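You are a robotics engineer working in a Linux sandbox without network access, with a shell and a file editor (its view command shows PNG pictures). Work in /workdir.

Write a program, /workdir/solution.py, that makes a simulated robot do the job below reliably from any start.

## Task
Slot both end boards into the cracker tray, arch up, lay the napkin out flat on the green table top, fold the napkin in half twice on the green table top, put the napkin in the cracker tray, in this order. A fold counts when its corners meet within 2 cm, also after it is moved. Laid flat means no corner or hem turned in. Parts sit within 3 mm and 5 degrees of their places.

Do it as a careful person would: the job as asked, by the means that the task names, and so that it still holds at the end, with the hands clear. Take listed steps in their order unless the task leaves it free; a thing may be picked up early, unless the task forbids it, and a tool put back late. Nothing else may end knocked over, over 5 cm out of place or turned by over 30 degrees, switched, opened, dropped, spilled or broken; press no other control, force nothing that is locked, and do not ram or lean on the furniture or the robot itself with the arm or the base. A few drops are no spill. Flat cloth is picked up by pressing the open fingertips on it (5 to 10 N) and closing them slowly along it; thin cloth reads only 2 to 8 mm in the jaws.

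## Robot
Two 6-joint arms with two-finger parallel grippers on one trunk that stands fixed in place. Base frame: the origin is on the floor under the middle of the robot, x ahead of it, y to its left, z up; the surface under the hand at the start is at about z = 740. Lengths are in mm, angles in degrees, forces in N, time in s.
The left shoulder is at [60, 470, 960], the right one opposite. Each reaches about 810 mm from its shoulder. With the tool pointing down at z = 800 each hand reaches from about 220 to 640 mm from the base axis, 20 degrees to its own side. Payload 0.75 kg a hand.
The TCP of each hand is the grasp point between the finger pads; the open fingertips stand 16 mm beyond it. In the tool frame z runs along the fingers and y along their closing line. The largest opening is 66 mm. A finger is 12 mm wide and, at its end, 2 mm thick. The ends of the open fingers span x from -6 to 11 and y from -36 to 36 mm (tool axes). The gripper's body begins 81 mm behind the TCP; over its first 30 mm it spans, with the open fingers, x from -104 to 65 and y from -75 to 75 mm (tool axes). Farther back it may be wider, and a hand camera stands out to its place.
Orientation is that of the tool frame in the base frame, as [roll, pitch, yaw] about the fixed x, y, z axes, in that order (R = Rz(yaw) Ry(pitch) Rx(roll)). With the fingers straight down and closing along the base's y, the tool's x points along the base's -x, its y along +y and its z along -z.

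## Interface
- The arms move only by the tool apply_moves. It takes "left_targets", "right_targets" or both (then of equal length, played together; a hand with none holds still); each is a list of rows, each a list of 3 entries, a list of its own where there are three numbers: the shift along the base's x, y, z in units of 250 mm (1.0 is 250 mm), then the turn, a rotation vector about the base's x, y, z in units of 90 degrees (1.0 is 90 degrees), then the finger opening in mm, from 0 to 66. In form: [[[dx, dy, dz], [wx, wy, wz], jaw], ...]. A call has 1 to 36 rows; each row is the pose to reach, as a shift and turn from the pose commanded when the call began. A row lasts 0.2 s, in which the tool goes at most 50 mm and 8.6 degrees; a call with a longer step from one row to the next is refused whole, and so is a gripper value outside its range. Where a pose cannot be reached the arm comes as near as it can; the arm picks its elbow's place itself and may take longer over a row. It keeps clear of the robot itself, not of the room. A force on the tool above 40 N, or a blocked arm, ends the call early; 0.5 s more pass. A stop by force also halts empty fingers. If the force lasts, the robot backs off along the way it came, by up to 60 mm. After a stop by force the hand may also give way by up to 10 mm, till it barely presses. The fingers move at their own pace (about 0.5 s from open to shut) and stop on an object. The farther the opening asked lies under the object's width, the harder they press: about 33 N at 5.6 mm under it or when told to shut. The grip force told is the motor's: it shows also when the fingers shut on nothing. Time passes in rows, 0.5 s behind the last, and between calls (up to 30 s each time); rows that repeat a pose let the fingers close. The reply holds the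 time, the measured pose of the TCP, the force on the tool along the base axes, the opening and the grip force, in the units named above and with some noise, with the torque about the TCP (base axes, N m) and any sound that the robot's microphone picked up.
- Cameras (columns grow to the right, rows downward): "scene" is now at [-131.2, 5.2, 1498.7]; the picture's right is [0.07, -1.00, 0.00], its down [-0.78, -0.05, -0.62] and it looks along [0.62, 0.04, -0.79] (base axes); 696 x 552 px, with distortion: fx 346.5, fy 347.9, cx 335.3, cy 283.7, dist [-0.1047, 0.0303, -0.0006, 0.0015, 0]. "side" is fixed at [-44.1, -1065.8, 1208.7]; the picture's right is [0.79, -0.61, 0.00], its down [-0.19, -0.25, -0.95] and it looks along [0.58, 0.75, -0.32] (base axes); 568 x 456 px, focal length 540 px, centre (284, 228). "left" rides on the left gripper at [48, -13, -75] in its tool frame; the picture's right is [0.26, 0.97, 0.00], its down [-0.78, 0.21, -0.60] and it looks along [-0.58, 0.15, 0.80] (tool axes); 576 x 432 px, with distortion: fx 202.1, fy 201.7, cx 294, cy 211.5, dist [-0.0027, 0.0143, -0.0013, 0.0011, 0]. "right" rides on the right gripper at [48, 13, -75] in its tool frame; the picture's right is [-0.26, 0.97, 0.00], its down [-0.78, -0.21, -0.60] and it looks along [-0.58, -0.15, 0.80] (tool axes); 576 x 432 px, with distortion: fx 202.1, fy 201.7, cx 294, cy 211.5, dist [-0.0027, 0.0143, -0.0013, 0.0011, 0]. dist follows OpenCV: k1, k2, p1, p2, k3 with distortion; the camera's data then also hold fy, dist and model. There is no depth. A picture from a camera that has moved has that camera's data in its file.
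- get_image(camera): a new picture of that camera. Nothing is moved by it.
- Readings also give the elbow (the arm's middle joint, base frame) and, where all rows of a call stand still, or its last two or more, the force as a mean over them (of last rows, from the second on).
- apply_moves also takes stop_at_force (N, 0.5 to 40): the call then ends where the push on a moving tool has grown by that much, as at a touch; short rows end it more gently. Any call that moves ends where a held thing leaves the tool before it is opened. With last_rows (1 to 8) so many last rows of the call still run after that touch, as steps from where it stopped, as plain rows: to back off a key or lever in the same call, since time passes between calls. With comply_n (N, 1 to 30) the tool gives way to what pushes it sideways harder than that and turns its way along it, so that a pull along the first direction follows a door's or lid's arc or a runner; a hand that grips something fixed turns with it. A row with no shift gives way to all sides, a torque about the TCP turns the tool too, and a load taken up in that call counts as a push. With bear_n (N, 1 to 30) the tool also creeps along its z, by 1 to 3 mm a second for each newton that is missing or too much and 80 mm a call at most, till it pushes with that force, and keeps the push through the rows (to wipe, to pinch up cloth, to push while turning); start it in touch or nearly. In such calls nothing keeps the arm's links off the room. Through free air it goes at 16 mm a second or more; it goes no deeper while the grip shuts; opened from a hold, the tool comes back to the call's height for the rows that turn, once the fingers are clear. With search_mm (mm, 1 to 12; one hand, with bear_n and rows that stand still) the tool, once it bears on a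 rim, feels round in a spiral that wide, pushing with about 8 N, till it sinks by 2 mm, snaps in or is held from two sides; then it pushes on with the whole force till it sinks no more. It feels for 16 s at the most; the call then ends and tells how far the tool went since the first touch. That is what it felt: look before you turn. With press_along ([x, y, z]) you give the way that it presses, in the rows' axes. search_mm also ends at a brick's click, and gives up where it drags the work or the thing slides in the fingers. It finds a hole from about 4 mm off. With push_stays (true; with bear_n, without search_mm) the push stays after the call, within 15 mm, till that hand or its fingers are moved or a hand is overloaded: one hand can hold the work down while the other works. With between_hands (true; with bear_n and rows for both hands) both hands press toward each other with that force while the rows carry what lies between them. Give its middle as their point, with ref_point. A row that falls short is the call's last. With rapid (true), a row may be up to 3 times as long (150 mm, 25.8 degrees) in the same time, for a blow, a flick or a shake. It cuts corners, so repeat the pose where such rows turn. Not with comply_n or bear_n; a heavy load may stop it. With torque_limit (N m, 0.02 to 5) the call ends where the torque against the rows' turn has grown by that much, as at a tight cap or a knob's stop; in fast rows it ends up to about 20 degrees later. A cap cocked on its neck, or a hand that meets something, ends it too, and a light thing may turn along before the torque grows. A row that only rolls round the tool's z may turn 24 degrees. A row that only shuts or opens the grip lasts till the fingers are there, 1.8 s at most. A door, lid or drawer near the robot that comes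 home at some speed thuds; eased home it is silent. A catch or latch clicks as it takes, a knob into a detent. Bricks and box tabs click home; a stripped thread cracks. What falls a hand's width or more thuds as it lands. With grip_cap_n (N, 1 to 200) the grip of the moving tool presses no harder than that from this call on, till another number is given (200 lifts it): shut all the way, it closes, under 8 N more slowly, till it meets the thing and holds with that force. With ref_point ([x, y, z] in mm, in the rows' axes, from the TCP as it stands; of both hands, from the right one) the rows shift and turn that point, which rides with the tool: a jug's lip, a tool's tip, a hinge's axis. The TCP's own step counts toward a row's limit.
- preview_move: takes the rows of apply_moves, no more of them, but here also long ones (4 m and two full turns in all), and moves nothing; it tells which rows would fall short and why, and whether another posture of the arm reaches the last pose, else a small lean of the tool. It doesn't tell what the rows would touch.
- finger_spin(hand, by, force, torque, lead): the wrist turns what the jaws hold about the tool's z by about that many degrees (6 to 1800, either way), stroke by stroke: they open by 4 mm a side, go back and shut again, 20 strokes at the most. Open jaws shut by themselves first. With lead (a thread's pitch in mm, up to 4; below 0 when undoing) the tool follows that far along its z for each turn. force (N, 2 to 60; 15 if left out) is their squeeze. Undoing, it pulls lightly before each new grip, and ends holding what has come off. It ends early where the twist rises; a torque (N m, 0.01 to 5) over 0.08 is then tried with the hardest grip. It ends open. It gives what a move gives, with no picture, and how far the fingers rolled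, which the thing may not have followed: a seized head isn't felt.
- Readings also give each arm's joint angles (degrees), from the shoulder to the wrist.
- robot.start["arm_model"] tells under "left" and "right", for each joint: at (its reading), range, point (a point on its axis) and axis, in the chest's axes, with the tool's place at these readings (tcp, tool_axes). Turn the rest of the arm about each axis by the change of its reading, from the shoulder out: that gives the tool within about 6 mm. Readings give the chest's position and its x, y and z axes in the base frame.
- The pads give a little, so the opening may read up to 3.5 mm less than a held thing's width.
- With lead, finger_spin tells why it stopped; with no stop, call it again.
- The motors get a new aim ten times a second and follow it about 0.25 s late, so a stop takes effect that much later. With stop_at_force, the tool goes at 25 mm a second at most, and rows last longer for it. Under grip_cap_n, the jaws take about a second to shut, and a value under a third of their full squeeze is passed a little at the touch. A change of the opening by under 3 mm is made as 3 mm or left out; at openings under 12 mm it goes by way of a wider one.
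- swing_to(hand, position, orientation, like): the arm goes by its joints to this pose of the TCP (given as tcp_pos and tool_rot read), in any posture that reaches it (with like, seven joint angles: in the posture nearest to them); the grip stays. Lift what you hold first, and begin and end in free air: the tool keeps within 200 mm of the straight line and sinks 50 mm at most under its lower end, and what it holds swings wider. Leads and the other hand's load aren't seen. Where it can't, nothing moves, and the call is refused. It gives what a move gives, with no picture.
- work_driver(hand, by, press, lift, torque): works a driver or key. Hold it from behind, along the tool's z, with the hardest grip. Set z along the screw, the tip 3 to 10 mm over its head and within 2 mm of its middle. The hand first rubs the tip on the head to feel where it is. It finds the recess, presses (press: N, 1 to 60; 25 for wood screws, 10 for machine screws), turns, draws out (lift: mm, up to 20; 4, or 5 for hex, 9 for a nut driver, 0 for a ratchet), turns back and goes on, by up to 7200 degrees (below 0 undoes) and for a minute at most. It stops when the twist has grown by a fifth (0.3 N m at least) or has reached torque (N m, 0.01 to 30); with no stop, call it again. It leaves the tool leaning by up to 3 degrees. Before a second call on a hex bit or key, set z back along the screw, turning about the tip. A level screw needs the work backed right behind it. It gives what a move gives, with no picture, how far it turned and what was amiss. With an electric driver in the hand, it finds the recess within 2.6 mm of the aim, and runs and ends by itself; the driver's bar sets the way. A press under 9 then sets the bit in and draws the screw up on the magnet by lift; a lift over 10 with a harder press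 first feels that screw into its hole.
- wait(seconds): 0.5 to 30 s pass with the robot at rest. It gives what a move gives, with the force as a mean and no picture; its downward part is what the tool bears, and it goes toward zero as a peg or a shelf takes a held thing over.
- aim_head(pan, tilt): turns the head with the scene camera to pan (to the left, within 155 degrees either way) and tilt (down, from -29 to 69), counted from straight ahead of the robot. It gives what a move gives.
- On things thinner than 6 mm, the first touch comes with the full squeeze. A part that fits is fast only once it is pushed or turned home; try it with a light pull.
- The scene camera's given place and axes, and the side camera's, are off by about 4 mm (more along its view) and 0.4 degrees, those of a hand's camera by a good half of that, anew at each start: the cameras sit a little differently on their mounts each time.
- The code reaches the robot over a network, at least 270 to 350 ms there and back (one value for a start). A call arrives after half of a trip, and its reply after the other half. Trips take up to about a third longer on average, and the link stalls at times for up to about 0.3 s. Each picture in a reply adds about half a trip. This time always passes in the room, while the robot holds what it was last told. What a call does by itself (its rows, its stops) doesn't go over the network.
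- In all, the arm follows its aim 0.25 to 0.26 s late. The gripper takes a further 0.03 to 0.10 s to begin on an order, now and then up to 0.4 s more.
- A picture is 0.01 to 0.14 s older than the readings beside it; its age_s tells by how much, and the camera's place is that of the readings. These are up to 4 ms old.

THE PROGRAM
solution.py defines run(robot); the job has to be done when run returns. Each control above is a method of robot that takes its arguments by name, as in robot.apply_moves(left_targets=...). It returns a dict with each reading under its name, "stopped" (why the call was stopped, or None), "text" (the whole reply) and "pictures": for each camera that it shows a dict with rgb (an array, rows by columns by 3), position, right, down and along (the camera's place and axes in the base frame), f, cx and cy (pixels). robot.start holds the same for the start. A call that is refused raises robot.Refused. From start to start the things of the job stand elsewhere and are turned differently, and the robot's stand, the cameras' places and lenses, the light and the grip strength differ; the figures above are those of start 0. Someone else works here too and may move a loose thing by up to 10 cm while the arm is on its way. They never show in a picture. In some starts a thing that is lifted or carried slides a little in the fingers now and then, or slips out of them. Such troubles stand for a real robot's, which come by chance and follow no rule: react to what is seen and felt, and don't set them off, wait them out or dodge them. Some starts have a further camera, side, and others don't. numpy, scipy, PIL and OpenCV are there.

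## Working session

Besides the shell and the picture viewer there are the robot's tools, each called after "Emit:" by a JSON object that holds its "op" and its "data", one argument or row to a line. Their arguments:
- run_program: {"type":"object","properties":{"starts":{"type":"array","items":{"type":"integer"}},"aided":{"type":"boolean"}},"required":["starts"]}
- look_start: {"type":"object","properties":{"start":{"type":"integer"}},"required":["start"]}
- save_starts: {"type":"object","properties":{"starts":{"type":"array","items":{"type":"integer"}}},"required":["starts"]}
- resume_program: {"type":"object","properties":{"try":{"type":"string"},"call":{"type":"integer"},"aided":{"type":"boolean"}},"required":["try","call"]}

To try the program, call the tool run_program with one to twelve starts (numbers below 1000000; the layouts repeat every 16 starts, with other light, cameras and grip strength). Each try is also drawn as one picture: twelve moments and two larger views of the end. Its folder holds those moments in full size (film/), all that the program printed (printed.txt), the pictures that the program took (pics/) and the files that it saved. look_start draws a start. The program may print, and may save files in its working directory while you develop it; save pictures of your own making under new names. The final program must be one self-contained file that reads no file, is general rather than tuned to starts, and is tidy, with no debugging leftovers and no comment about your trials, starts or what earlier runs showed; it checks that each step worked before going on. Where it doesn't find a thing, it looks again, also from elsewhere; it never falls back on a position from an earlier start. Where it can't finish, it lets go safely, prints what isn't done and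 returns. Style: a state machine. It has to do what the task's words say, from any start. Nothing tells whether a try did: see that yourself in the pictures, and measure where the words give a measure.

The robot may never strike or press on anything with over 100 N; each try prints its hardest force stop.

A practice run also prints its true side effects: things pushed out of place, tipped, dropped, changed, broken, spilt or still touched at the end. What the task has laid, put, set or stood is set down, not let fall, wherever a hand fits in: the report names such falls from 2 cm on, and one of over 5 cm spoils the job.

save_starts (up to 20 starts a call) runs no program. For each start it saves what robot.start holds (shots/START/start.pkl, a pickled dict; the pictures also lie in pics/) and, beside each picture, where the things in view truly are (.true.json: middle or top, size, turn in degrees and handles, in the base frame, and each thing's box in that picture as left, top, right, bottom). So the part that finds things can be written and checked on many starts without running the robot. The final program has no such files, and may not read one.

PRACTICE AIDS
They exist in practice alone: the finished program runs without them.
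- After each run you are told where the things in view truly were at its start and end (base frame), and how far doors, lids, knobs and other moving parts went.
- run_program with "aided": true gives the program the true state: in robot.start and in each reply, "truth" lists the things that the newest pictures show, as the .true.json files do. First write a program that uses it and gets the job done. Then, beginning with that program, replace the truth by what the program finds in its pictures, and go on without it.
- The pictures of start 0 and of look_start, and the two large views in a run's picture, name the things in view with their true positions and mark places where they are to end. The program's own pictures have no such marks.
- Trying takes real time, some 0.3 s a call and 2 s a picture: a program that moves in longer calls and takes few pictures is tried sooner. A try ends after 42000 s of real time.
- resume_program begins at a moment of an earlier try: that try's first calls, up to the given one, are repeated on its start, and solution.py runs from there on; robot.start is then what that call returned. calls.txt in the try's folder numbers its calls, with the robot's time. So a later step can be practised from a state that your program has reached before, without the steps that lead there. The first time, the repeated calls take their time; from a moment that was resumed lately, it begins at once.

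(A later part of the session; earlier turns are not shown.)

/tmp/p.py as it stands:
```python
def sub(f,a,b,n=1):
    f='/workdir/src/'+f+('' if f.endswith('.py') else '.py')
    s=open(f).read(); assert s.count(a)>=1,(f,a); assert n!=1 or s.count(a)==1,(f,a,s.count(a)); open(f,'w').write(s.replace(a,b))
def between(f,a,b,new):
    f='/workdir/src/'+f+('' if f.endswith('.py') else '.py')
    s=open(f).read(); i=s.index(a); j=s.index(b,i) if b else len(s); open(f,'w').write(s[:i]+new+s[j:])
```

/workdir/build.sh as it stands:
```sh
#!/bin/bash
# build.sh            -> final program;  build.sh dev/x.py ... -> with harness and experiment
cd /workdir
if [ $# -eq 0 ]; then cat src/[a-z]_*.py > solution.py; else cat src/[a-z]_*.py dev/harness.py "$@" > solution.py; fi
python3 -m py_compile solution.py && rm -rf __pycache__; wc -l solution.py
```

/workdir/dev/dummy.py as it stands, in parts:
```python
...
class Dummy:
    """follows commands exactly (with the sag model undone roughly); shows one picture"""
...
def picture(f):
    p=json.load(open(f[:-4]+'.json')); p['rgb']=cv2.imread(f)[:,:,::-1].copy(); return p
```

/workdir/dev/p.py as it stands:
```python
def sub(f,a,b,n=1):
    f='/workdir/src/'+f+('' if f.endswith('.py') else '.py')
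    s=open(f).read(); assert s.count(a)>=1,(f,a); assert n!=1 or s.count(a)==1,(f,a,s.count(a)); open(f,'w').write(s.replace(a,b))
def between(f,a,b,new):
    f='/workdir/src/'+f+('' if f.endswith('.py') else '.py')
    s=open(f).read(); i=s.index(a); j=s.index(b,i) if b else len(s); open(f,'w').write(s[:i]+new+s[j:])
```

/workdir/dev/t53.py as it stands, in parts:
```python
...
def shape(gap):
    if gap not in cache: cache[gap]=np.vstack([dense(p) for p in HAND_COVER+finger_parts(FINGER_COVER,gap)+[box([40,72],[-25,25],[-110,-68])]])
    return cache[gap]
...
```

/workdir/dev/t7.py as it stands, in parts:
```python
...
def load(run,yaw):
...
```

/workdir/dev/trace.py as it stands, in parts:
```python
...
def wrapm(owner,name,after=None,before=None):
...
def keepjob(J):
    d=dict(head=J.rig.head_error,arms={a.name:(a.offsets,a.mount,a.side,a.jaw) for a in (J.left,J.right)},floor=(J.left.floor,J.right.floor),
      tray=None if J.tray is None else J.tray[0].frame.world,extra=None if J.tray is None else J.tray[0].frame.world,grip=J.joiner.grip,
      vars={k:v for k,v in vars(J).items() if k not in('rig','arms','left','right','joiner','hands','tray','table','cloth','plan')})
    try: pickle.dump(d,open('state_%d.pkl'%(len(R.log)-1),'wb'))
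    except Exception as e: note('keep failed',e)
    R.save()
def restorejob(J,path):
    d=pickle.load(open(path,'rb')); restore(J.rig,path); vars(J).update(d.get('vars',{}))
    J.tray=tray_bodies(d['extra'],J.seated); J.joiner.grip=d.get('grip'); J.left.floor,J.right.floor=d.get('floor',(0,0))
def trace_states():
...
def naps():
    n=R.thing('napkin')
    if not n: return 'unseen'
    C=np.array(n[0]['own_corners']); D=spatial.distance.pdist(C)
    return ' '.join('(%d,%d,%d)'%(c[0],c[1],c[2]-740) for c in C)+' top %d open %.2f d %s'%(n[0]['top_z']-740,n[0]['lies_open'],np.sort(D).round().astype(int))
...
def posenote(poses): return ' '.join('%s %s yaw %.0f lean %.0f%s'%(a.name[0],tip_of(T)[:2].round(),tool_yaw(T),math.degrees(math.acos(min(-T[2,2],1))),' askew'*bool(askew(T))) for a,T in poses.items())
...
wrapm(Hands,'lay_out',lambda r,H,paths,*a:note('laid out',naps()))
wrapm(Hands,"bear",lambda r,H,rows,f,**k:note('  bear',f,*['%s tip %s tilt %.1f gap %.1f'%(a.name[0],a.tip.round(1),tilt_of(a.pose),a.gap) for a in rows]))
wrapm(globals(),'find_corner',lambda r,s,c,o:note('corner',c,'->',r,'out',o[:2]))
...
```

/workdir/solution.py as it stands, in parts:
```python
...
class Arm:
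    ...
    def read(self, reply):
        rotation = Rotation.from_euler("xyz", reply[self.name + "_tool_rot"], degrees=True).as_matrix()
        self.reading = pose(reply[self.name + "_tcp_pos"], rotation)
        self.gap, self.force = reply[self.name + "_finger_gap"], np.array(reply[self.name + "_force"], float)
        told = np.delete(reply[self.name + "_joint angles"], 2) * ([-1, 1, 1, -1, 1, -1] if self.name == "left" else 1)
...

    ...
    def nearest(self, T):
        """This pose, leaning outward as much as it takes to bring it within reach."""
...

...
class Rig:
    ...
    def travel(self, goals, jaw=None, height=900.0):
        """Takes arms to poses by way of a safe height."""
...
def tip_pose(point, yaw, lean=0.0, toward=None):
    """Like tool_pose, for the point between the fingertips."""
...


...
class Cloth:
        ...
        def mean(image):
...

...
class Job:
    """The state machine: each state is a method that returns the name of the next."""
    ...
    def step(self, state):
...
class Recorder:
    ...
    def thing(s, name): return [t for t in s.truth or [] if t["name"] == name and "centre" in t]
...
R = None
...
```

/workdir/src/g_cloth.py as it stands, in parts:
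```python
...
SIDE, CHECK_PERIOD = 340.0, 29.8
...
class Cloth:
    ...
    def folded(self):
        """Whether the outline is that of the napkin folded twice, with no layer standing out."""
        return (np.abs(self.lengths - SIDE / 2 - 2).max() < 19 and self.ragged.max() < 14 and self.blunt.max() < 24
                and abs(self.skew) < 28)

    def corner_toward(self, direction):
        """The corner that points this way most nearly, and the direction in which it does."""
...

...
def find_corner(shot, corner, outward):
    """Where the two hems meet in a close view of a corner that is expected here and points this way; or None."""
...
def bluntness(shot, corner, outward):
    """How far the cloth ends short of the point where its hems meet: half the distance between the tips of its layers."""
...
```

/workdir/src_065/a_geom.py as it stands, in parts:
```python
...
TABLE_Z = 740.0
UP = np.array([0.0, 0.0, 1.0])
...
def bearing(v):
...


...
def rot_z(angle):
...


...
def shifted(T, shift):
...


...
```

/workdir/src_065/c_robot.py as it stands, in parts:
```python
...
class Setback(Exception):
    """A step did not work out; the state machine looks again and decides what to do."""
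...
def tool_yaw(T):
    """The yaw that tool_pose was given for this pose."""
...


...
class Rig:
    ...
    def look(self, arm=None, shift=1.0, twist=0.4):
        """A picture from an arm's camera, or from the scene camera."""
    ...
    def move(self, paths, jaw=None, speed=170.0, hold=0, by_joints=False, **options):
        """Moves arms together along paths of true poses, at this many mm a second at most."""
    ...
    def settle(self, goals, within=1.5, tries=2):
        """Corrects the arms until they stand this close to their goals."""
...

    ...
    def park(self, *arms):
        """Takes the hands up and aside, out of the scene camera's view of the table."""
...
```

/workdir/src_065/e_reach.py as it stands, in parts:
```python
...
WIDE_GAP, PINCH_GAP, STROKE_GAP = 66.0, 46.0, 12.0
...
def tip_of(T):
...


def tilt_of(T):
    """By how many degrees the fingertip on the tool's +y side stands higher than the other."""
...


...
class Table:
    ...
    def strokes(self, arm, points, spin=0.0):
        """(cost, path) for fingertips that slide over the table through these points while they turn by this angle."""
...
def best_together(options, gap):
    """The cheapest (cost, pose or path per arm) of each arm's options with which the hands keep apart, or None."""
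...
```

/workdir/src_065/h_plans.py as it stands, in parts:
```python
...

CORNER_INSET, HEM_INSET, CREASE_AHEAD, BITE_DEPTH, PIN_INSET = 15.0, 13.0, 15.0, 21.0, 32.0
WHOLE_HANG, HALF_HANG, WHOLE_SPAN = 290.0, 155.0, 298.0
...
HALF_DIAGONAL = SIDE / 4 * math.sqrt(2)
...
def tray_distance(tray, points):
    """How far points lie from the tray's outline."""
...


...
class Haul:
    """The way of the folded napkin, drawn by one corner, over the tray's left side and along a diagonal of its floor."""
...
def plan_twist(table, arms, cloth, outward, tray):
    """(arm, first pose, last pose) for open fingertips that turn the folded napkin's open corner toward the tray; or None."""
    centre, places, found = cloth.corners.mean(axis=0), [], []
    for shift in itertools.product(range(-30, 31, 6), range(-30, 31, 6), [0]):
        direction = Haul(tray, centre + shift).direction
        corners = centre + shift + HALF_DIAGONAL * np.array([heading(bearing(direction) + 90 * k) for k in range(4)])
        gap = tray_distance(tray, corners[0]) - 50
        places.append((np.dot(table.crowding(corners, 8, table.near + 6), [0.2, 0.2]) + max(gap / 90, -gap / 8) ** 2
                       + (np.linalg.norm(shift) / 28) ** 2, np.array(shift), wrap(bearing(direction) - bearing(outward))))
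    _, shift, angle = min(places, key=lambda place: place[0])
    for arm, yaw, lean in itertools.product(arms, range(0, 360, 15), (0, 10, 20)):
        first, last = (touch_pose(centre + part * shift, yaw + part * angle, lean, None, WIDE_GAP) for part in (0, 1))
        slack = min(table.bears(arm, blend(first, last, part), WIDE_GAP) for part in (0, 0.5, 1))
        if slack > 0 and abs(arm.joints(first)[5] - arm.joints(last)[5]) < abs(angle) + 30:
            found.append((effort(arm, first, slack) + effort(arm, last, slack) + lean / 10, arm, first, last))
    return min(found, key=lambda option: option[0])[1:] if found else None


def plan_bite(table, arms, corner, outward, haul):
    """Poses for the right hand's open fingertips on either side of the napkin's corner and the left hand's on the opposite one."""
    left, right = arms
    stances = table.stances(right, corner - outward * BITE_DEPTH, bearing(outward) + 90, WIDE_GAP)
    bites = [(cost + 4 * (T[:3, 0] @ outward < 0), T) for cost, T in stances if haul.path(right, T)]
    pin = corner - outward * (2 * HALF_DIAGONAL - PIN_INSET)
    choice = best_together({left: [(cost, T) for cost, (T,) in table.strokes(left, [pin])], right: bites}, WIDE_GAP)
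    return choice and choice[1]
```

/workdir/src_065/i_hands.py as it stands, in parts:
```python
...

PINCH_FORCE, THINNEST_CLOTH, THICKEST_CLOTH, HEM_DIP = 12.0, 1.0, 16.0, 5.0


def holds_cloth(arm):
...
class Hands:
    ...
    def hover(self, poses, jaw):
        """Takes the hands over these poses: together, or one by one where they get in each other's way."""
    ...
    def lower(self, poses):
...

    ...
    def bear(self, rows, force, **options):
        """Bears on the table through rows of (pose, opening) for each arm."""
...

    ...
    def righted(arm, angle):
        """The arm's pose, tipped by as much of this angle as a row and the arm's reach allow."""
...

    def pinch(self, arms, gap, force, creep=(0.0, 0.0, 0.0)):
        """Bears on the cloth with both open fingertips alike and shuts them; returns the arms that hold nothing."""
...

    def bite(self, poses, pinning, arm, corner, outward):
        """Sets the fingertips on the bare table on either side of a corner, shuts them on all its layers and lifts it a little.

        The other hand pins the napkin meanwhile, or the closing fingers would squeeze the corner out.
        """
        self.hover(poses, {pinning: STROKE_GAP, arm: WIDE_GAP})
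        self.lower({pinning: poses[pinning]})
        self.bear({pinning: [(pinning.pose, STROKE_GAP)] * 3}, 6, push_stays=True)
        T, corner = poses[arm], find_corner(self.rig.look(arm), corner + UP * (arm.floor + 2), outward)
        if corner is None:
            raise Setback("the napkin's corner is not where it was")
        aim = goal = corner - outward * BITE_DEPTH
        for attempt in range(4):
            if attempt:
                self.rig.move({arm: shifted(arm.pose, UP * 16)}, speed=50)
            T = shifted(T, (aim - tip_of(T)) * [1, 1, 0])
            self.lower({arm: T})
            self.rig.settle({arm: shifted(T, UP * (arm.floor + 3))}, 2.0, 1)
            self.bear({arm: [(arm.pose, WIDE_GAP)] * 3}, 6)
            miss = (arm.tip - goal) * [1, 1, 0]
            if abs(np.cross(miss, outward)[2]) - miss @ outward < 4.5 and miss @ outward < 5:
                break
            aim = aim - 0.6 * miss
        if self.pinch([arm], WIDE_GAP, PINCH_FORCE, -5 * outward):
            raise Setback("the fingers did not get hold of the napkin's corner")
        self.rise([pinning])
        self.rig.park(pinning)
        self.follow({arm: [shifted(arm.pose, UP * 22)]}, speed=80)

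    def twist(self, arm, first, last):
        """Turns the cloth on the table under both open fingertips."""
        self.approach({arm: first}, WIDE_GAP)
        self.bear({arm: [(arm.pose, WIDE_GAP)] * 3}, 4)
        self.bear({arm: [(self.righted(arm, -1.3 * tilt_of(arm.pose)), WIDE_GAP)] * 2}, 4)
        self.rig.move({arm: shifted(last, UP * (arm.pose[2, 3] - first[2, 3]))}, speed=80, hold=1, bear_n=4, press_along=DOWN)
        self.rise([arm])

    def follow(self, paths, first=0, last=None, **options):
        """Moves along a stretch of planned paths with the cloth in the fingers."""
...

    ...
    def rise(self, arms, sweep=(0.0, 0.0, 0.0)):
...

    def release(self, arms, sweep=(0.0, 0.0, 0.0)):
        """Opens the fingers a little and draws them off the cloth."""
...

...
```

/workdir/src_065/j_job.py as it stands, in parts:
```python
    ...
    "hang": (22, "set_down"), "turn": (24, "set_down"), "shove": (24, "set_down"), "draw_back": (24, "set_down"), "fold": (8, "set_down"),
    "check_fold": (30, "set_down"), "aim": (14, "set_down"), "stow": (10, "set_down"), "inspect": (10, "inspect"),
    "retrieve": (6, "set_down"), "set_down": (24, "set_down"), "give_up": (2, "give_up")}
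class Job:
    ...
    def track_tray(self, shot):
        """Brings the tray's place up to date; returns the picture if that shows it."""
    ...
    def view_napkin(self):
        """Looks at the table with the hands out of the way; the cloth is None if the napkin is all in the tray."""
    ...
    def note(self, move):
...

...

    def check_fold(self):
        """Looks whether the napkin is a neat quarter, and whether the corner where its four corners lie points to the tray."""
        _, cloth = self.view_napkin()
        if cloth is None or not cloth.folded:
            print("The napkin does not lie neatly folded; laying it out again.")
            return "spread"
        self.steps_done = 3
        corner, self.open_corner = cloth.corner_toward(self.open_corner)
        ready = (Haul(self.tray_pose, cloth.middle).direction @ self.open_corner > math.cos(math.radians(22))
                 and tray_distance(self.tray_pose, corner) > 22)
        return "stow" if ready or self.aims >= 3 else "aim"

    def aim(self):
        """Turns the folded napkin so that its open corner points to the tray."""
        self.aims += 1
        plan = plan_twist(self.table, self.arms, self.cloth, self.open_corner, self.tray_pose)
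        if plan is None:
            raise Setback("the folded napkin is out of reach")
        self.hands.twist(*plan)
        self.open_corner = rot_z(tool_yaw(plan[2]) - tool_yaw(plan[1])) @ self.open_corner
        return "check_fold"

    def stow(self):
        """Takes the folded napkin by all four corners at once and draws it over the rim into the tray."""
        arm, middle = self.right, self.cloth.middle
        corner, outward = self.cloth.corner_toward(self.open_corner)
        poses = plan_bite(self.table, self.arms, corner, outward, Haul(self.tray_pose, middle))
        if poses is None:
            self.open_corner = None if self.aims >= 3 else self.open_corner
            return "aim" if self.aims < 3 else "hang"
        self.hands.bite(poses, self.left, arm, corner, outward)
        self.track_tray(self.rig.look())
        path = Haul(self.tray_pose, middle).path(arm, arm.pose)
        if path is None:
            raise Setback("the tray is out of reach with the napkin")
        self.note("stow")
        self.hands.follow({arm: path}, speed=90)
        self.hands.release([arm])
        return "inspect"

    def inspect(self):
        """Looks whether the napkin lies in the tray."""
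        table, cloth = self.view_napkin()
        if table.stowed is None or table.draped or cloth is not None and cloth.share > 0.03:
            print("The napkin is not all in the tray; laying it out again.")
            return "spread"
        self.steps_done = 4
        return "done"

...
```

```bash
cd /workdir; python3 - <<'E'
import sys; sys.path.insert(0,'dev')
from p import *
between('i_hands','    def bite(self','    def twist(self','''    def sight(self, arm, corner, outward):
        """A corner of the folded napkin as the camera of the hand above it shows it, and its bluntness."""
        shot = self.rig.look(arm)
        corner = find_corner(shot, np.r_[corner[:2], TABLE_Z + arm.floor + 2], outward)
        if corner is None:
            raise Setback("the napkin's corner is not where it was")
        return corner, bluntness(shot, corner, outward)

    def pin(self, arm, T):
        """Holds the napkin down until this hand is moved again; fingers that close on a corner would squeeze it out."""
        self.lower({arm: T})
        self.bear({arm: [(arm.pose, STROKE_GAP)] * 3}, 6, push_stays=True)

    def straddle(self, arm, T, goal, outward):
        """Sets the open fingertips on the bare table on either side of a corner, with their middle on this point."""
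        aim = goal
        for attempt in range(4):
            if attempt:
                self.rig.move({arm: shifted(arm.pose, UP * 16)}, speed=50)
            T = shifted(T, (aim - tip_of(T)) * [1, 1, 0])
            self.lower({arm: T})
            self.rig.settle({arm: shifted(T, UP * (arm.floor + 3))}, 2.0, 1)
            self.bear({arm: [(arm.pose, WIDE_GAP)] * 3}, 6)
            miss = (arm.tip - goal) * [1, 1, 0]
            if abs(np.cross(miss, outward)[2]) < 5 and abs(miss @ outward) < 3.5:
                break
            aim = aim - 0.6 * miss

    def gather(self, poses, pinning, arm, corner, outward):
        """Nudges the tips of a corner's layers together between the fingers, if they lie apart; returns whether they then meet."""
        self.hover(poses, {pinning: STROKE_GAP, arm: WIDE_GAP})
        corner, short = self.sight(arm, corner, outward)
        for gap in GATHER_GAPS:
            if short < NEAT_CORNER:
                break
            if not pinning.pressing:
                self.pin(pinning, poses[pinning])
            self.straddle(arm, poses[arm], corner - outward * (short + GATHER_DEPTH), outward)
            level = self.righted(arm, -1.3 * tilt_of(arm.pose))
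            self.bear({arm: [(level, WIDE_GAP)] * 2 + [(level, jaw) for jaw in np.linspace(WIDE_GAP, gap, 6)[1:]]}, 6)
            self.bear({arm: [(arm.pose, gap), (arm.pose, gap + 14)]}, 4)
            self.rig.move({arm: shifted(arm.pose, UP * 16)}, speed=50)
            self.rig.move({arm: shifted(poses[arm], UP * 45)}, jaw=WIDE_GAP, hold=2)
            corner, short = self.sight(arm, corner - outward * short / 2, outward)
        self.rise([pinning] if pinning.pressing else [])
        return short < NEAT_CORNER + 2

    def bite(self, poses, pinning, arm, corner, outward):
        """Shuts the fingers on all layers of a corner, from the bare table on either side, and lifts it a little."""
        self.hover(poses, {pinning: STROKE_GAP, arm: WIDE_GAP})
        self.pin(pinning, poses[pinning])
        self.straddle(arm, poses[arm], self.sight(arm, corner, outward)[0] - outward * BITE_DEPTH, outward)
        if self.pinch([arm], WIDE_GAP, PINCH_FORCE, -5 * outward):
            raise Setback("the fingers did not get hold of the napkin's corner")
        self.rise([pinning])
        self.rig.park(pinning)
        self.follow({arm: [shifted(arm.pose, UP * 22)]}, speed=80)

''')
sub('i_hands','''HEM_DIP = 12.0, 1.0, 16.0, 5.0
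''','''HEM_DIP = 12.0, 1.0, 16.0, 5.0
NEAT_CORNER, GATHER_DEPTH, GATHER_GAPS = 6.5, 6.0, (16.0, 12.0, 8.0)
''')
sub('h_plans','15.0, 13.0, 15.0, 21.0, 32.0','15.0, 13.0, 15.0, 23.0, 32.0')
between('h_plans','def plan_bite(',None,'''def plan_straddle(table, pinning, arm, corner, outward, suits=lambda T: True):
    """Poses for an arm's open fingertips on either side of the napkin's corner and the other's on the opposite one; or None."""
    stances = table.stances(arm, corner - outward * BITE_DEPTH, bearing(outward) + 90, WIDE_GAP)
    pins = table.strokes(pinning, [corner - outward * (2 * HALF_DIAGONAL - PIN_INSET)])
    choice = best_together({pinning: [(cost, T) for cost, (T,) in pins],
                            arm: [(cost + 4 * (T[:3, 0] @ outward < 0), T) for cost, T in stances if suits(T)]}, WIDE_GAP)
    return choice and choice[1]
''')
sub('h_plans',"that turn the folded napkin's open corner toward the tray","that turn this corner of the folded napkin toward the tray")
sub('g_cloth','''        return (np.abs(self.lengths - SIDE / 2 - 2).max() < 19 and self.ragged.max() < 14 and self.blunt.max() < 24
                and abs(self.skew) < 28)''','''        return (np.abs(self.lengths - SIDE / 2 - 6).max() < 22 and self.ragged.max() < 21 and self.blunt.max() < 26
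                and abs(self.skew) < 28)''')
sub('g_cloth','with no layer standing out','with no layer standing far out')
between('j_job','    def check_fold(self)','    def inspect(self)','''    def check_fold(self):
        """Looks whether the napkin is a neat quarter, and whether its closed corner points to the tray."""
        _, cloth = self.view_napkin()
        if cloth is None or not cloth.folded:
            print("The napkin does not lie neatly folded; laying it out again.")
            return "spread"
        corner, outward = cloth.corner_toward(-self.open_corner)
        self.open_corner = -outward
        if self.aims < 3 and (Haul(self.tray_pose, cloth.middle).direction @ outward < math.cos(math.radians(22))
                              or tray_distance(self.tray_pose, corner) < 22):
            return "aim"
        return "stow" if self.steps_done == 3 else "gather"

    def aim(self):
        """Turns the folded napkin so that its closed corner points to the tray."""
        self.aims += 1
        plan = plan_twist(self.table, self.arms, self.cloth, -self.open_corner, self.tray_pose)
        if plan is None:
            raise Setback("the folded napkin is out of reach")
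        self.hands.twist(*plan)
        self.open_corner = rot_z(tool_yaw(plan[2]) - tool_yaw(plan[1])) @ self.open_corner
        return "check_fold"

    def gather(self):
        """Looks at the napkin's four corners from close by and brings them together."""
        corner, outward = self.cloth.corner_toward(self.open_corner)
        poses = plan_straddle(self.table, self.right, self.left, corner, outward)
        if poses is None:
            return "aim" if self.aims < 3 else "spread"
        if not self.hands.gather(poses, self.right, self.left, corner, outward):
            print("The napkin's corners do not meet; laying it out again.")
            return "spread"
        self.steps_done = 3
        return "check_fold"

    def stow(self):
        """Takes the folded napkin by its closed corner and draws it over the rim into the tray."""
        arm, middle = self.right, self.cloth.middle
        corner, outward = self.cloth.corner_toward(-self.open_corner)
        poses = plan_straddle(self.table, self.left, arm, corner, outward, lambda T: Haul(self.tray_pose, middle).path(arm, T))
        if poses is None:
            return "aim" if self.aims < 3 else "spread"
        self.hands.bite(poses, self.left, arm, corner, outward)
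        self.track_tray(self.rig.look())
        path = Haul(self.tray_pose, middle).path(arm, arm.pose)
        if path is None:
            raise Setback("the tray is out of reach with the napkin")
        self.note("stow")
        self.hands.follow({arm: path}, speed=90)
        self.hands.release([arm])
        return "inspect"

''')
sub('j_job','"aim": (14, "set_down"), ','"aim": (14, "set_down"), "gather": (10, "set_down"), ')
E
cat >> dev/trace.py <<'E'
wrapm(Hands,'sight',lambda r,H,a,*k:note('sight',r[0][:2],r[1],naps()))
wrapm(Hands,'straddle',lambda r,H,a,T,g,o:note('straddled miss',(a.tip-g)[:2],naps()))
wrapm(Hands,"gather",before=lambda H,P,*a:note("gather",posenote(P)))
E
sed -i "s/for a in rows\]))$/for a in rows],naps()[-22:]))/" dev/trace.py; grep -n "'  bear'" dev/trace.py; ls runs/065_start57/state_* runs/065_start53/state_* runs/065_start48/state_*| tr '\n' ' '; grep -n "=====" runs/065_start57/dev.txt | tail -12; cat dev/dummy.py
```

```text
72:wrapm(Hands,"bear",lambda r,H,rows,f,**k:note('  bear',f,*['%s tip %s tilt %.1f gap %.1f'%(a.name[0],a.tip.round(1),tilt_of(a.pose),a.gap) for a in rows],naps()[-22:]))
runs/065_start48/state_0.pkl runs/065_start48/state_101.pkl runs/065_start48/state_117.pkl runs/065_start48/state_119.pkl runs/065_start48/state_125.pkl runs/065_start48/state_127.pkl runs/065_start48/state_133.pkl runs/065_start48/state_141.pkl runs/065_start48/state_143.pkl runs/065_start48/state_149.pkl runs/065_start48/state_151.pkl runs/065_start48/state_157.pkl runs/065_start48/state_16.pkl runs/065_start48/state_165.pkl runs/065_start48/state_167.pkl runs/065_start48/state_173.pkl runs/065_start48/state_181.pkl runs/065_start48/state_183.pkl runs/065_start48/state_197.pkl runs/065_start48/state_199.pkl runs/065_start48/state_205.pkl runs/065_start48/state_213.pkl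 runs/065_start48/state_215.pkl runs/065_start48/state_230.pkl runs/065_start48/state_232.pkl runs/065_start48/state_239.pkl runs/065_start48/state_241.pkl runs/065_start48/state_242.pkl runs/065_start48/state_251.pkl runs/065_start48/state_253.pkl runs/065_start48/state_259.pkl runs/065_start48/state_26.pkl runs/065_start48/state_261.pkl runs/065_start48/state_277.pkl runs/065_start48/state_279.pkl runs/065_start48/state_295.pkl runs/065_start48/state_297.pkl runs/065_start48/state_312.pkl runs/065_start48/state_314.pkl runs/065_start48/state_315.pkl runs/065_start48/state_324.pkl runs/065_start48/state_326.pkl runs/065_start48/state_332.pkl runs/065_start48/state_334.pkl runs/065_start48/state_350.pkl runs/065_start48/state_352.pkl runs/065_start48/state_36.pkl runs/065_start48/state_37.pkl runs/065_start48/state_53.pkl runs/065_start48/state_64.pkl runs/065_start48/state_74.pkl runs/065_start48/state_75.pkl runs/065_start48/state_91.pkl runs/065_start48/state_93.pkl runs/065_start48/state_99.pkl runs/065_start53/state_0.pkl runs/065_start53/state_105.pkl runs/065_start53/state_113.pkl runs/065_start53/state_115.pkl runs/065_start53/state_130.pkl runs/065_start53/state_132.pkl runs/065_start53/state_139.pkl runs/065_start53/state_141.pkl runs/065_start53/state_159.pkl runs/065_start53/state_16.pkl runs/065_start53/state_161.pkl runs/065_start53/state_26.pkl runs/065_start53/state_39.pkl runs/065_start53/state_50.pkl runs/065_start53/state_63.pkl runs/065_start53/state_65.pkl runs/065_start53/state_71.pkl runs/065_start53/state_73.pkl runs/065_start53/state_89.pkl runs/065_start53/state_91.pkl runs/065_start53/state_97.pkl runs/065_start53/state_99.pkl runs/065_start57/state_0.pkl runs/065_start57/state_104.pkl runs/065_start57/state_112.pkl runs/065_start57/state_114.pkl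 runs/065_start57/state_120.pkl runs/065_start57/state_122.pkl runs/065_start57/state_128.pkl runs/065_start57/state_136.pkl runs/065_start57/state_138.pkl runs/065_start57/state_144.pkl runs/065_start57/state_152.pkl runs/065_start57/state_154.pkl runs/065_start57/state_16.pkl runs/065_start57/state_168.pkl runs/065_start57/state_170.pkl runs/065_start57/state_176.pkl runs/065_start57/state_184.pkl runs/065_start57/state_186.pkl runs/065_start57/state_201.pkl runs/065_start57/state_203.pkl runs/065_start57/state_210.pkl runs/065_start57/state_212.pkl runs/065_start57/state_219.pkl runs/065_start57/state_221.pkl runs/065_start57/state_239.pkl runs/065_start57/state_241.pkl runs/065_start57/state_26.pkl runs/065_start57/state_39.pkl runs/065_start57/state_49.pkl runs/065_start57/state_62.pkl runs/065_start57/state_64.pkl runs/065_start57/state_70.pkl runs/065_start57/state_72.pkl runs/065_start57/state_88.pkl runs/065_start57/state_90.pkl runs/065_start57/state_96.pkl runs/065_start57/state_98.pkl 134:[168 t411 r1675] ===== spread
137:[170 t416 r1687] ===== shove
141:[176 t434 r1740] ===== draw_back
147:[184 t454 r1801] ===== spread
150:[186 t460 r1815] ===== fold
163:[201 t508 r2193] ===== check_fold
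166:[203 t514 r2206] ===== aim
171:[210 t530 r2289] ===== check_fold
174:[212 t537 r2302] ===== aim
179:[219 t552 r2380] ===== check_fold
182:[221 t559 r2395] ===== stow
193:[239 t594 r2630] ===== inspect
from v import *
import time
class Dummy:
    """follows commands exactly (with the sag model undone roughly); shows one picture"""
    class Refused(Exception): pass
    def __init__(s,start,pic):
        s.pic=pic; s.T={h:rd(start,h) for h in('left','right')}; s.gap={'left':66,'right':66}; s.t=0; s.start=s.reply(); s.rows=0
        s.C={h:forward(h,command_for(joints_for(h,T),np.zeros(6))) for h,T in s.T.items()}
    def reply(s):
        r={'stopped':None,'text':'','time':s.t}
        for h,T in s.T.items():
            q=joints_for(h,T); r[h+'_tcp_pos']=T[:3,3]; r[h+'_tool_rot']=Rotation.from_matrix(T[:3,:3]).as_euler('xyz',degrees=True)
            r[h+'_finger_gap']=s.gap[h]; r[h+'_force']=[0,0,0]; r[h+'_joint angles']=np.insert(q*([-1,1,1,-1,1,-1] if h=='left' else 1),2,0)
        return r
    def get_image(s,camera): return {'pictures':{camera:s.pic}}
    def apply_moves(s,**k):
        for h in s.T:
            rows=k.get(h+'_targets')
            if not rows: continue
            P=np.array([[0,0,0]]+[r[0] for r in rows])*250; assert len(rows)<=36 and np.linalg.norm(np.diff(P,axis=0),axis=1).max()<=50.01,('step',np.linalg.norm(np.diff(P,axis=0),axis=1).round(),s.reply()[h+'_joint angles'].round(),s.T[h][:3,3].round())
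            q=joints_for(h,s.T[h]); C0=s.C[h]; n=len(rows)
            for d,w,j in rows:
                C=pose(C0[:3,3]+np.array(d)*250,turn(np.array(w)*90)@C0[:3,:3]); c=joints_for(h,C)
                if c is None: r=s.reply(); r['stopped']='short'; return r
                assert apart(C,s.C[h])[1]<8.61,'turn'
                for _ in range(3): q=q+np.clip(0,c-command_for(q,np.ones(6)),c-command_for(q,-np.ones(6)))
                s.C[h]=C; s.T[h]=forward(h,q); s.gap[h]=max(j,2)
        s.t+=n*.2+.8
        return s.reply()
def picture(f):
    p=json.load(open(f[:-4]+'.json')); p['rgb']=cv2.imread(f)[:,:,::-1].copy(); return p
```

```bash
cd /workdir; cat > dev/e47.py <<'E'
def experiment(R):
    J=Job(R); restorejob(J,'/workdir/runs/065_start53/state_130.pkl'); state='check_fold'; seq=[]
    while state not in('done','spread','set_down'):
        seq.append(state); state=J.step(state)
    J.rig.look(); T=J.tray_pose; K=np.mean(R.thing('napkin')[0]['own_corners'],axis=0)
    J.rig.travel({J.right:J.right.nearest(tip_pose(K+UP*70,bearing(K-T[:3,3])))}); J.rig.look(J.right)
    keepjob(J); print(seq,state,naps())
E
cat > dev/dry2.py <<'E'
from dummy import *
os.makedirs('/tmp/dry',exist_ok=True); os.chdir('/tmp/dry')
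st=pickle.load(open('/workdir/shots/5/start.pkl','rb'))
G={}; exec(compile(open('/workdir/solution.py').read(),'solution.py','exec'),G)
G['find_corner']=lambda s,c,o:c
B=[12,9,3]; G['bluntness']=lambda *a:B.pop(0) if B else 2
pics=[picture('/workdir/runs/'+f+'_scene.png') for f in sys.argv[1:]]
D=Dummy(st,pics[0]); view=G['Job'].view_napkin
def nxt(J):
    if pics: D.pic=pics.pop(0)
    return view(J)
G['Job'].view_napkin=nxt
G['run'](D)
print(open('dev.txt').read()[-5000:])
E
./build.sh dev/trace.py dev/e47.py; ls runs/065_start53/pics | tail -12; cd dev; python3 dry2.py 065_start53/pics/132 065_start53/pics/141 065_start53/pics/141 065_start53/pics/161 2>&1 | cut -c1-170 | tail -50
```

```text
2681 solution.py
162_scene.json
162_scene.png
172_scene.json
172_scene.png
177_right.json
177_right.png
187_right.json
187_right.png
188_scene.json
188_scene.png
193_scene.json
193_scene.png
Traceback (most recent call last):
  File "/workdir/dev/dry2.py", line 7, in <module>
    pics=[picture('/workdir/runs/'+f+'_scene.png') for f in sys.argv[1:]]
          ~~~~~~~^^^^^^^^^^^^^^^^^^^^^^^^^^^^^^^^^
  File "/workdir/dev/dummy.py", line 31, in picture
    p=json.load(open(f[:-4]+'.json')); p['rgb']=cv2.imread(f)[:,:,::-1].copy(); return p
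                ~~~~^^^^^^^^^^^^^^^^
FileNotFoundError: [Errno 2] No such file or directory: '/workdir/runs/065_start53/pics/132_scene.json'
```

```bash
cd /workdir/dev; python3 dry2.py 065_start53/pics/162 065_start53/pics/172 065_start53/pics/172 065_start53/pics/193 2>&1 | cut -c1-170 | tail -50
```

```text
                         ~~~~~~^^^^^^^
  File "solution.py", line 2193, in step
    self.visits[state] += 1
    ~~~~~~~~~~~^^^^^^^
KeyError: 'gather'

calls 11 sim 27 real 2
[0 t0 r0] ===== check_fold
[2 t4 r1] VIEW unseen stowed False near 248.0
[2 t4 r1]    cloth [[279, -65], [458, -77], [460, 104], [284, 104]] len [179. 181. 175. 169.] blunt [ 1. 10.  1.  2.] rag [2. 8. 1. 3.] area 0.27 skew -3 flaws 19.0
[2 t4 r1] ===== aim
[2 t4 r1] twist l [370.  16.] yaw 90 lean 0 l [376.  10.] yaw -134 lean 0
[6 t13 r1]   bear 4 l tip [370.1  16.2 742.7] tilt -0.0 gap 66.0 unseen
[7 t14 r1]   bear 4 l tip [370.   16.1 742.6] tilt -0.0 gap 66.0 unseen
[9 t21 r1] twisted unseen
[9 t21 r1] ===== check_fold
[11 t27 r2] VIEW unseen stowed False near 248.0
[11 t27 r2]    cloth [[256, 10], [383, -114], [505, 24], [371, 138]] len [177. 183. 176. 171.] blunt [ 1. 10.  0.  3.] rag [2. 5. 1. 3.] area 0.27 skew -3 flaws 19.0
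[11 t27 r2] Traceback (most recent call last):
  File "solution.py", line 2592, in run
    try: experiment(R)
         ~~~~~~~~~~^^^
  File "solution.py", line 2678, in experiment
    seq.append(state); state=J.step(state)
                             ~~~~~~^^^^^^^
  File "solution.py", line 2193, in step
    self.visits[state] += 1
    ~~~~~~~~~~~^^^^^^^
KeyError: 'gather'
```

```bash
cd /workdir; sed -i "s/^    J.tray=tray_bodies(d\['extra'\],J.seated); /    J.visits={**dict.fromkeys(STATES,0),**J.visits}; J.setbacks={**dict.fromkeys(STATES,0),**J.setbacks}\n&/" dev/trace.py; ./build.sh dev/trace.py dev/e47.py; cd dev; python3 dry2.py 065_start53/pics/162 065_start53/pics/172 065_start53/pics/172 065_start53/pics/193 2>&1 | cut -c1-170 | tail -42
```

```text
2682 solution.py
[11 t27 r2] ===== gather
[11 t27 r2] gather r [385. -64.] yaw -169 lean 9 askew l [372. 110.] yaw 93 lean 15
[13 t32 r2] sight [370.5 137.8] 12 unseen
[16 t36 r2]   bear 6 r tip [384.8 -63.6 745.3] tilt 5.8 gap 12.0 unseen
[19 t40 r2]   bear 6 l tip [371.4 119.8 744. ] tilt -0.0 gap 66.0 unseen
[19 t40 r2] straddled miss [-0.  0.] unseen
[20 t42 r2]   bear 6 l tip [371.4 119.8 744. ] tilt 0.0 gap 16.0 unseen
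[21 t43 r2]   bear 4 l tip [371.4 119.8 744. ] tilt 0.0 gap 30.0 unseen
[24 t46 r2] sight [370.8 131.8] 9 unseen
[27 t49 r2]   bear 6 l tip [371.3 117.1 743.8] tilt -0.0 gap 66.0 unseen
[27 t49 r2] straddled miss [-0.3  0.3] unseen
[28 t52 r2]   bear 6 l tip [371.5 117.  743.9] tilt 0.0 gap 12.0 unseen
[29 t53 r2]   bear 4 l tip [371.5 117.  743.9] tilt 0.0 gap 26.0 unseen
[32 t56 r2] sight [371.  127.3] 3 unseen
[33 t57 r2] ===== check_fold
[35 t63 r3] VIEW unseen stowed False near 248.0
[35 t63 r3]    cloth [[256, 10], [383, -114], [505, 24], [371, 138]] len [177. 183. 176. 171.] blunt [ 1. 10.  0.  3.] rag [2. 5. 1. 3.] area 0.27 skew -3 flaws 19.0
[35 t63 r3] ===== stow
[35 t63 r3] bite l [372.  89.] yaw 170 lean 9 askew r [382. -86.] yaw -87 lean 15
[39 t71 r3]   bear 6 l tip [371.6  88.6 743.7] tilt -9.0 gap 12.0 unseen
[40 t71 r3] sight [ 383.  -113.7] 2 unseen
[43 t75 r3]   bear 6 r tip [381.9 -90.7 745.4] tilt -0.0 gap 66.0 unseen
[43 t75 r3] straddled miss [0. 0.] unseen
[44 t76 r3]   bear 12.0 r tip [381.9 -90.7 745.4] tilt -0.0 gap 66.0 unseen
[45 t78 r3]   bear 12.0 r tip [381.7 -85.6 745.5] tilt -0.0 gap 2.0 unseen
[45 t78 r3] pinch r tip [382. -86. 746.] F [0. 0. 0.] gap 2.0 fl 3.7 unseen
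[48 t85 r3] follow r tip [380. -85. 763.] F [0. 0. 0.] gap 2.0 fl 3.7 unseen
[51 t91 r3] follow r tip [ 478. -409.  756.] F [0. 0. 0.] gap 2.0 fl 3.7 unseen
[53 t94 r3] released unseen
[53 t94 r3] ===== inspect
[55 t101 r4] VIEW unseen stowed True near 248.0
[55 t101 r4] END unseen []
[56 t101 r4] Traceback (most recent call last):
  File "solution.py", line 2592, in run
    try: experiment(R)
         ~~~~~~~~~~^^^
  File "solution.py", line 2680, in experiment
    J.rig.look(); T=J.tray_pose; K=np.mean(R.thing('napkin')[0]['own_corners'],axis=0)
                                           ~~~~~~~~~~~~~~~~~^^^
IndexError: list index out of range
```

Emit:
{"op": "resume_program", "data": {
  "try": "065_start53",
  "call": 130,
  "aided": true
}}

```text
start 53: the program ran to its end; ended at 438 s after 59 calls; force stops 0; side effects: none; picture: runs/066_start53/film.png
truly, at the start (base frame, mm): cracker tray middle [412.0, -325.0, 761.0], turned -97.0 degrees; end board middle [634.0, -233.0, 775.0], turned -101.0 degrees; end board middle [677.0, -242.0, 775.0], turned -101.0 degrees; napkin middle [461.0, 363.0, 758.0], its own corners [[439.0, 423.0, 741.0], [358.0, 369.0, 744.0], [551.0, 301.0, 741.0], [537.0, 446.0, 741.0]], 24% lying open; green table top top [595.0, 40.0, 740.0], turned -90.0 degrees; cracker tray top [412.0, -325.0, 748.0], turned -97.0 degrees; board rack middle [656.0, -237.0, 749.0], turned -101.0 degrees; leaflet middle [747.0, 118.0, 873.0], turned -87.0 degrees
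truly, at the end (base frame, mm): cracker tray middle [413.0, -323.0, 761.0], turned -97.0 degrees; end board middle [298.0, -308.0, 777.0], turned -97.0 degrees; end board middle [529.0, -337.0, 777.0], turned -97.0 degrees; napkin middle [439.0, -357.0, 755.0], its own corners [[372.0, -259.0, 753.0], [366.0, -274.0, 751.0], [371.0, -260.0, 750.0], [373.0, -261.0, 751.0]], 23% lying open; green table top top [595.0, 40.0, 740.0], turned -90.0 degrees; cracker tray top [413.0, -323.0, 748.0], turned -97.0 degrees; board rack middle [653.0, -237.0, 749.0], turned -101.0 degrees; wooden piston middle [400.0, -635.0, 763.0], turned -90.0 degrees; perforated sleeve middle [535.0, -665.0, 775.0], turned -90.0 degrees
The napkin is not all in the tray; laying it out again.
['check_fold', 'aim', 'check_fold', 'gather', 'check_fold', 'stow', 'inspect'] spread (372,-259,13) (366,-274,11) (371,-260,10) (373,-261,11) top 54 open 0.23 d [ 2  3  3 15 15 16]
calls 59 sim 437 real 978
```

```bash
cd /workdir; cut -c1-210 runs/066_start53/dev.txt; ls runs/066_start53/pics | grep png
```

```text
[0 t313 r0] ===== check_fold
[2 t318 r21] VIEW (445,-76,3) (457,-57,3) (451,-66,2) (447,-65,2) top 17 open 0.27 d [ 4 11 11 12 13 22] stowed False near 246.0
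[2 t318 r21]    cloth [[279, -65], [458, -77], [460, 104], [285, 103]] len [179. 181. 175. 169.] blunt [ 2. 10.  0.  2.] rag [2. 7. 1. 3.] area 0.27 skew -2 flaws 19.1
[2 t318 r21] ===== aim
[2 t318 r21] twist l [370.  16.] yaw 90 lean 0 l [376.  10.] yaw -134 lean 0
[6 t329 r69]   bear 4 l tip [372.1  16.1 741.8] tilt 0.3 gap 66.0  d [ 4 11 11 12 13 22]
[7 t330 r91]   bear 4 l tip [372.3  15.2 741.9] tilt -0.1 gap 66.0  d [ 3 11 11 11 12 22]
[9 t338 r216] twisted (417,121,3) (393,121,3) (407,120,1) (408,117,2) top 21 open 0.27 d [ 3 10 10 14 16 24]
[9 t338 r216] ===== check_fold
[11 t343 r232] VIEW (417,121,3) (393,121,3) (407,120,1) (408,117,2) top 21 open 0.27 d [ 3 10 10 14 16 24] stowed False near 248.0
[11 t343 r232]    cloth [[361, -115], [504, -22], [412, 131], [266, 26]] len [170. 179. 180. 170.] blunt [ 2.  1. 13.  4.] rag [2. 5. 6. 4.] area 0.26 skew 9 flaws 19.2
[11 t343 r232] ===== gather
[11 t343 r232] gather r [369. -67.] yaw -168 lean 18 askew l [406. 104.] yaw 78 lean 10
[13 t350 r250] corner [412.2 131.4 741.7] -> [411.1 133.9 741.7] out [0.2 1. ]
[13 t350 r250] sight [411.1 133.9] 12.5 (417,121,3) (393,121,3) (407,120,1) (408,117,2) top 21 open 0.27 d [ 3 10 10 14 16 24]
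[16 t355 r281]   bear 6 r tip [368.5 -65.  745. ] tilt 18.4 gap 12.0  d [ 3 10 10 14 16 24]
[19 t358 r317]   bear 6 l tip [407.1 117.1 740.2] tilt 0.2 gap 66.0  d [ 3 10 10 14 16 24]
[19 t358 r317] straddled miss [-0.3  1.3] (417,121,3) (393,121,4) (407,120,1) (408,117,2) top 22 open 0.26 d [ 3 10 10 14 16 24]
[20 t362 r355]   stopped: stopped in row 7 (left hand): the held thing left the tool; the commanded pose is now the measured one
[20 t362 r355]   bear 6 l tip [409.9 114.7 740.4] tilt 0.0 gap 14.6  d [ 4  6  8  9 11 11]
[21 t364 r371]   bear 4 l tip [410.8 114.2 740.3] tilt 0.3 gap 30.2  d [ 3  7  9  9 10 15]
[24 t366 r402] corner [409.8 127.8 741.7] -> [411.8 127.8 741.7] out [0.2 1. ]
[24 t366 r402] sight [411.8 127.8] 6.5 (415,122,5) (400,121,1) (408,121,2) (409,118,2) top 21 open 0.26 d [ 3  8  8  8 10 16]
[28 t372 r444]   bear 6 l tip [407.7 116.2 740.4] tilt -0.5 gap 64.6  d [ 3  8  8  8 10 16]
[28 t372 r444] straddled miss [-1.6  0.6] (415,122,5) (400,121,1) (408,121,2) (409,118,2) top 21 open 0.26 d [ 3  8  8  8 10 16]
[29 t375 r478]   bear 6 l tip [406.8 114.5 740.2] tilt 0.6 gap 13.1 n 0.25 d [4 5 7 8 9 9]
[30 t376 r497]   bear 4 l tip [409.4 113.7 740.4] tilt 1.3 gap 26.0  d [ 4  4  6  8  9 11]
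[33 t379 r532] corner [411.2 124.7 741.7] -> [410.1 126.3 741.7] out [0.2 1. ]
[33 t379 r532] sight [410.1 126.3] 4.5 (412,124,7) (402,121,3) (406,121,1) (408,118,2) top 20 open 0.26 d [ 4  4  7  9  9 11]
[34 t382 r548] ===== check_fold
[36 t387 r565] VIEW (411,123,6) (401,121,3) (406,121,1) (408,118,2) top 19 open 0.27 d [ 4  5  7  7  8 11] stowed False near 248.0
[36 t387 r565]    cloth [[359, -112], [505, -21], [411, 126], [265, 29]] len [172. 175. 175. 170.] blunt [1. 2. 6. 4.] rag [1. 2. 4. 2.] area 0.26 skew -0 flaws 19.3
[36 t387 r565] ===== stow
[36 t387 r565] bite l [403.  91.] yaw 132 lean 0 r [365. -85.] yaw -102 lean 20
[40 t398 r611]   bear 6 l tip [403.3  91.5 742.2] tilt -0.1 gap 12.2  d [ 4  6  6  7  9 12]
[41 t398 r617] corner [ 359.1 -112.5  743.1] -> [ 355.8 -112.5  743.1] out [-0.2 -1. ]
[41 t398 r617] sight [ 355.8 -112.5] 2.5 (412,123,2) (400,122,2) (406,121,0) (408,118,1) top 19 open 0.27 d [ 4  6  6  7  9 12]
[44 t402 r674]   bear 6 r tip [360.1 -89.9 742.4] tilt 0.1 gap 65.4  d [ 4  6  6  7 10 12]
[44 t402 r674] straddled miss [-0.6  0.1] (412,122,2) (400,121,2) (406,120,0) (409,117,1) top 18 open 0.27 d [ 4  6  6  7 10 12]
[45 t404 r691]   bear 12.0 r tip [360.2 -89.9 742.4] tilt 0.2 gap 65.3  d [ 4  6  6  7 10 12]
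[46 t406 r718]   bear 12.0 r tip [361.5 -83.9 742.2] tilt -0.1 gap 3.5  d [ 4  6  6  7 10 12]
[46 t406 r718] pinch r tip [361. -84. 742.] F [-6. -8. 11.] gap 3.5 fl -0.1 (412,122,2) (400,121,2) (406,120,0) (409,117,1) top 29 open 0.24 d [ 4  6  6  7 10 12]
[49 t414 r797] follow r tip [364. -82. 764.] F [ 1.  1. -3.] gap 2.9 fl -0.1 (412,122,3) (397,118,3) (406,120,1) (408,117,2) top 48 open 0.24 d [ 4  6  7  9 11 16]
[52 t421 r887] follow r tip [ 483. -409.  756.] F [-5.  0. 10.] gap 2.9 fl -0.1 (368,-230,13) (363,-244,11) (367,-230,10) (369,-231,11) top 38 open 0.23 d [ 2  2  3 14 15 15]
[54 t425 r934] released (371,-249,13) (364,-263,11) (370,-249,10) (372,-250,11) top 104 open 0.22 d [ 2  2  3 15 15 16]
[54 t425 r934] ===== inspect
[56 t432 r963] VIEW (372,-259,13) (366,-274,11) (371,-260,10) (373,-261,11) top 54 open 0.23 d [ 2  3  3 15 15 16] stowed True near 248.0
[56 t432 r963] END (372,-259,13) (366,-274,11) (371,-260,10) (373,-261,11) top 54 open 0.23 d [ 2  3  3 15 15 16] [('crack', [413.0, -323.0, 761.0], -97.0, 0), ('end b', [298.0, -308.0, 777.0], -97.0, 0), ('end
167_scene.png
177_scene.png
179_left.png
191_left.png
200_left.png
204_scene.png
209_right.png
219_right.png
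220_scene.png
225_scene.png
226_scene.png
228_right.png
```

View /workdir/runs/066_start53/film.png

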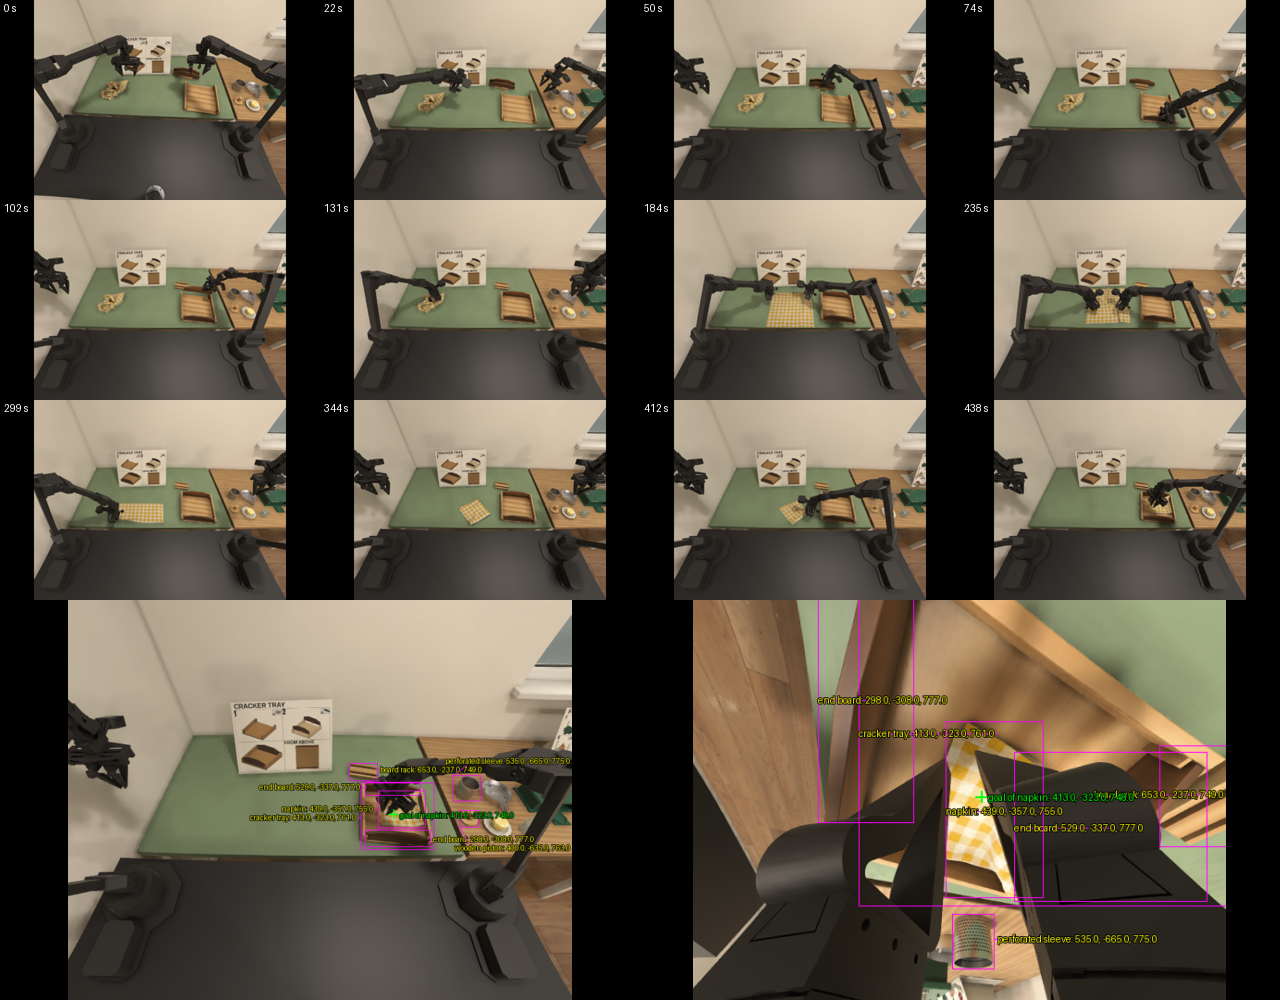

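```bash
cd /workdir; python3 - <<'E'
import cv2,numpy as np
d='runs/066_start53/pics/'
a=cv2.imread(d+'225_scene.png')[190:330,410:560]; a=cv2.resize(a,None,fx=432/140,fy=432/140,interpolation=cv2.INTER_CUBIC)
b=cv2.imread(d+'219_right.png'); c=cv2.imread(d+'228_right.png'); e=cv2.imread(d+'200_left.png')
a=np.pad(a,((0,0),(0,576-a.shape[1]),(0,0)))
cv2.imwrite('v/a.png',np.vstack([np.hstack([a,b]),np.hstack([c,e])]))
E
```

```text
(no output)
```

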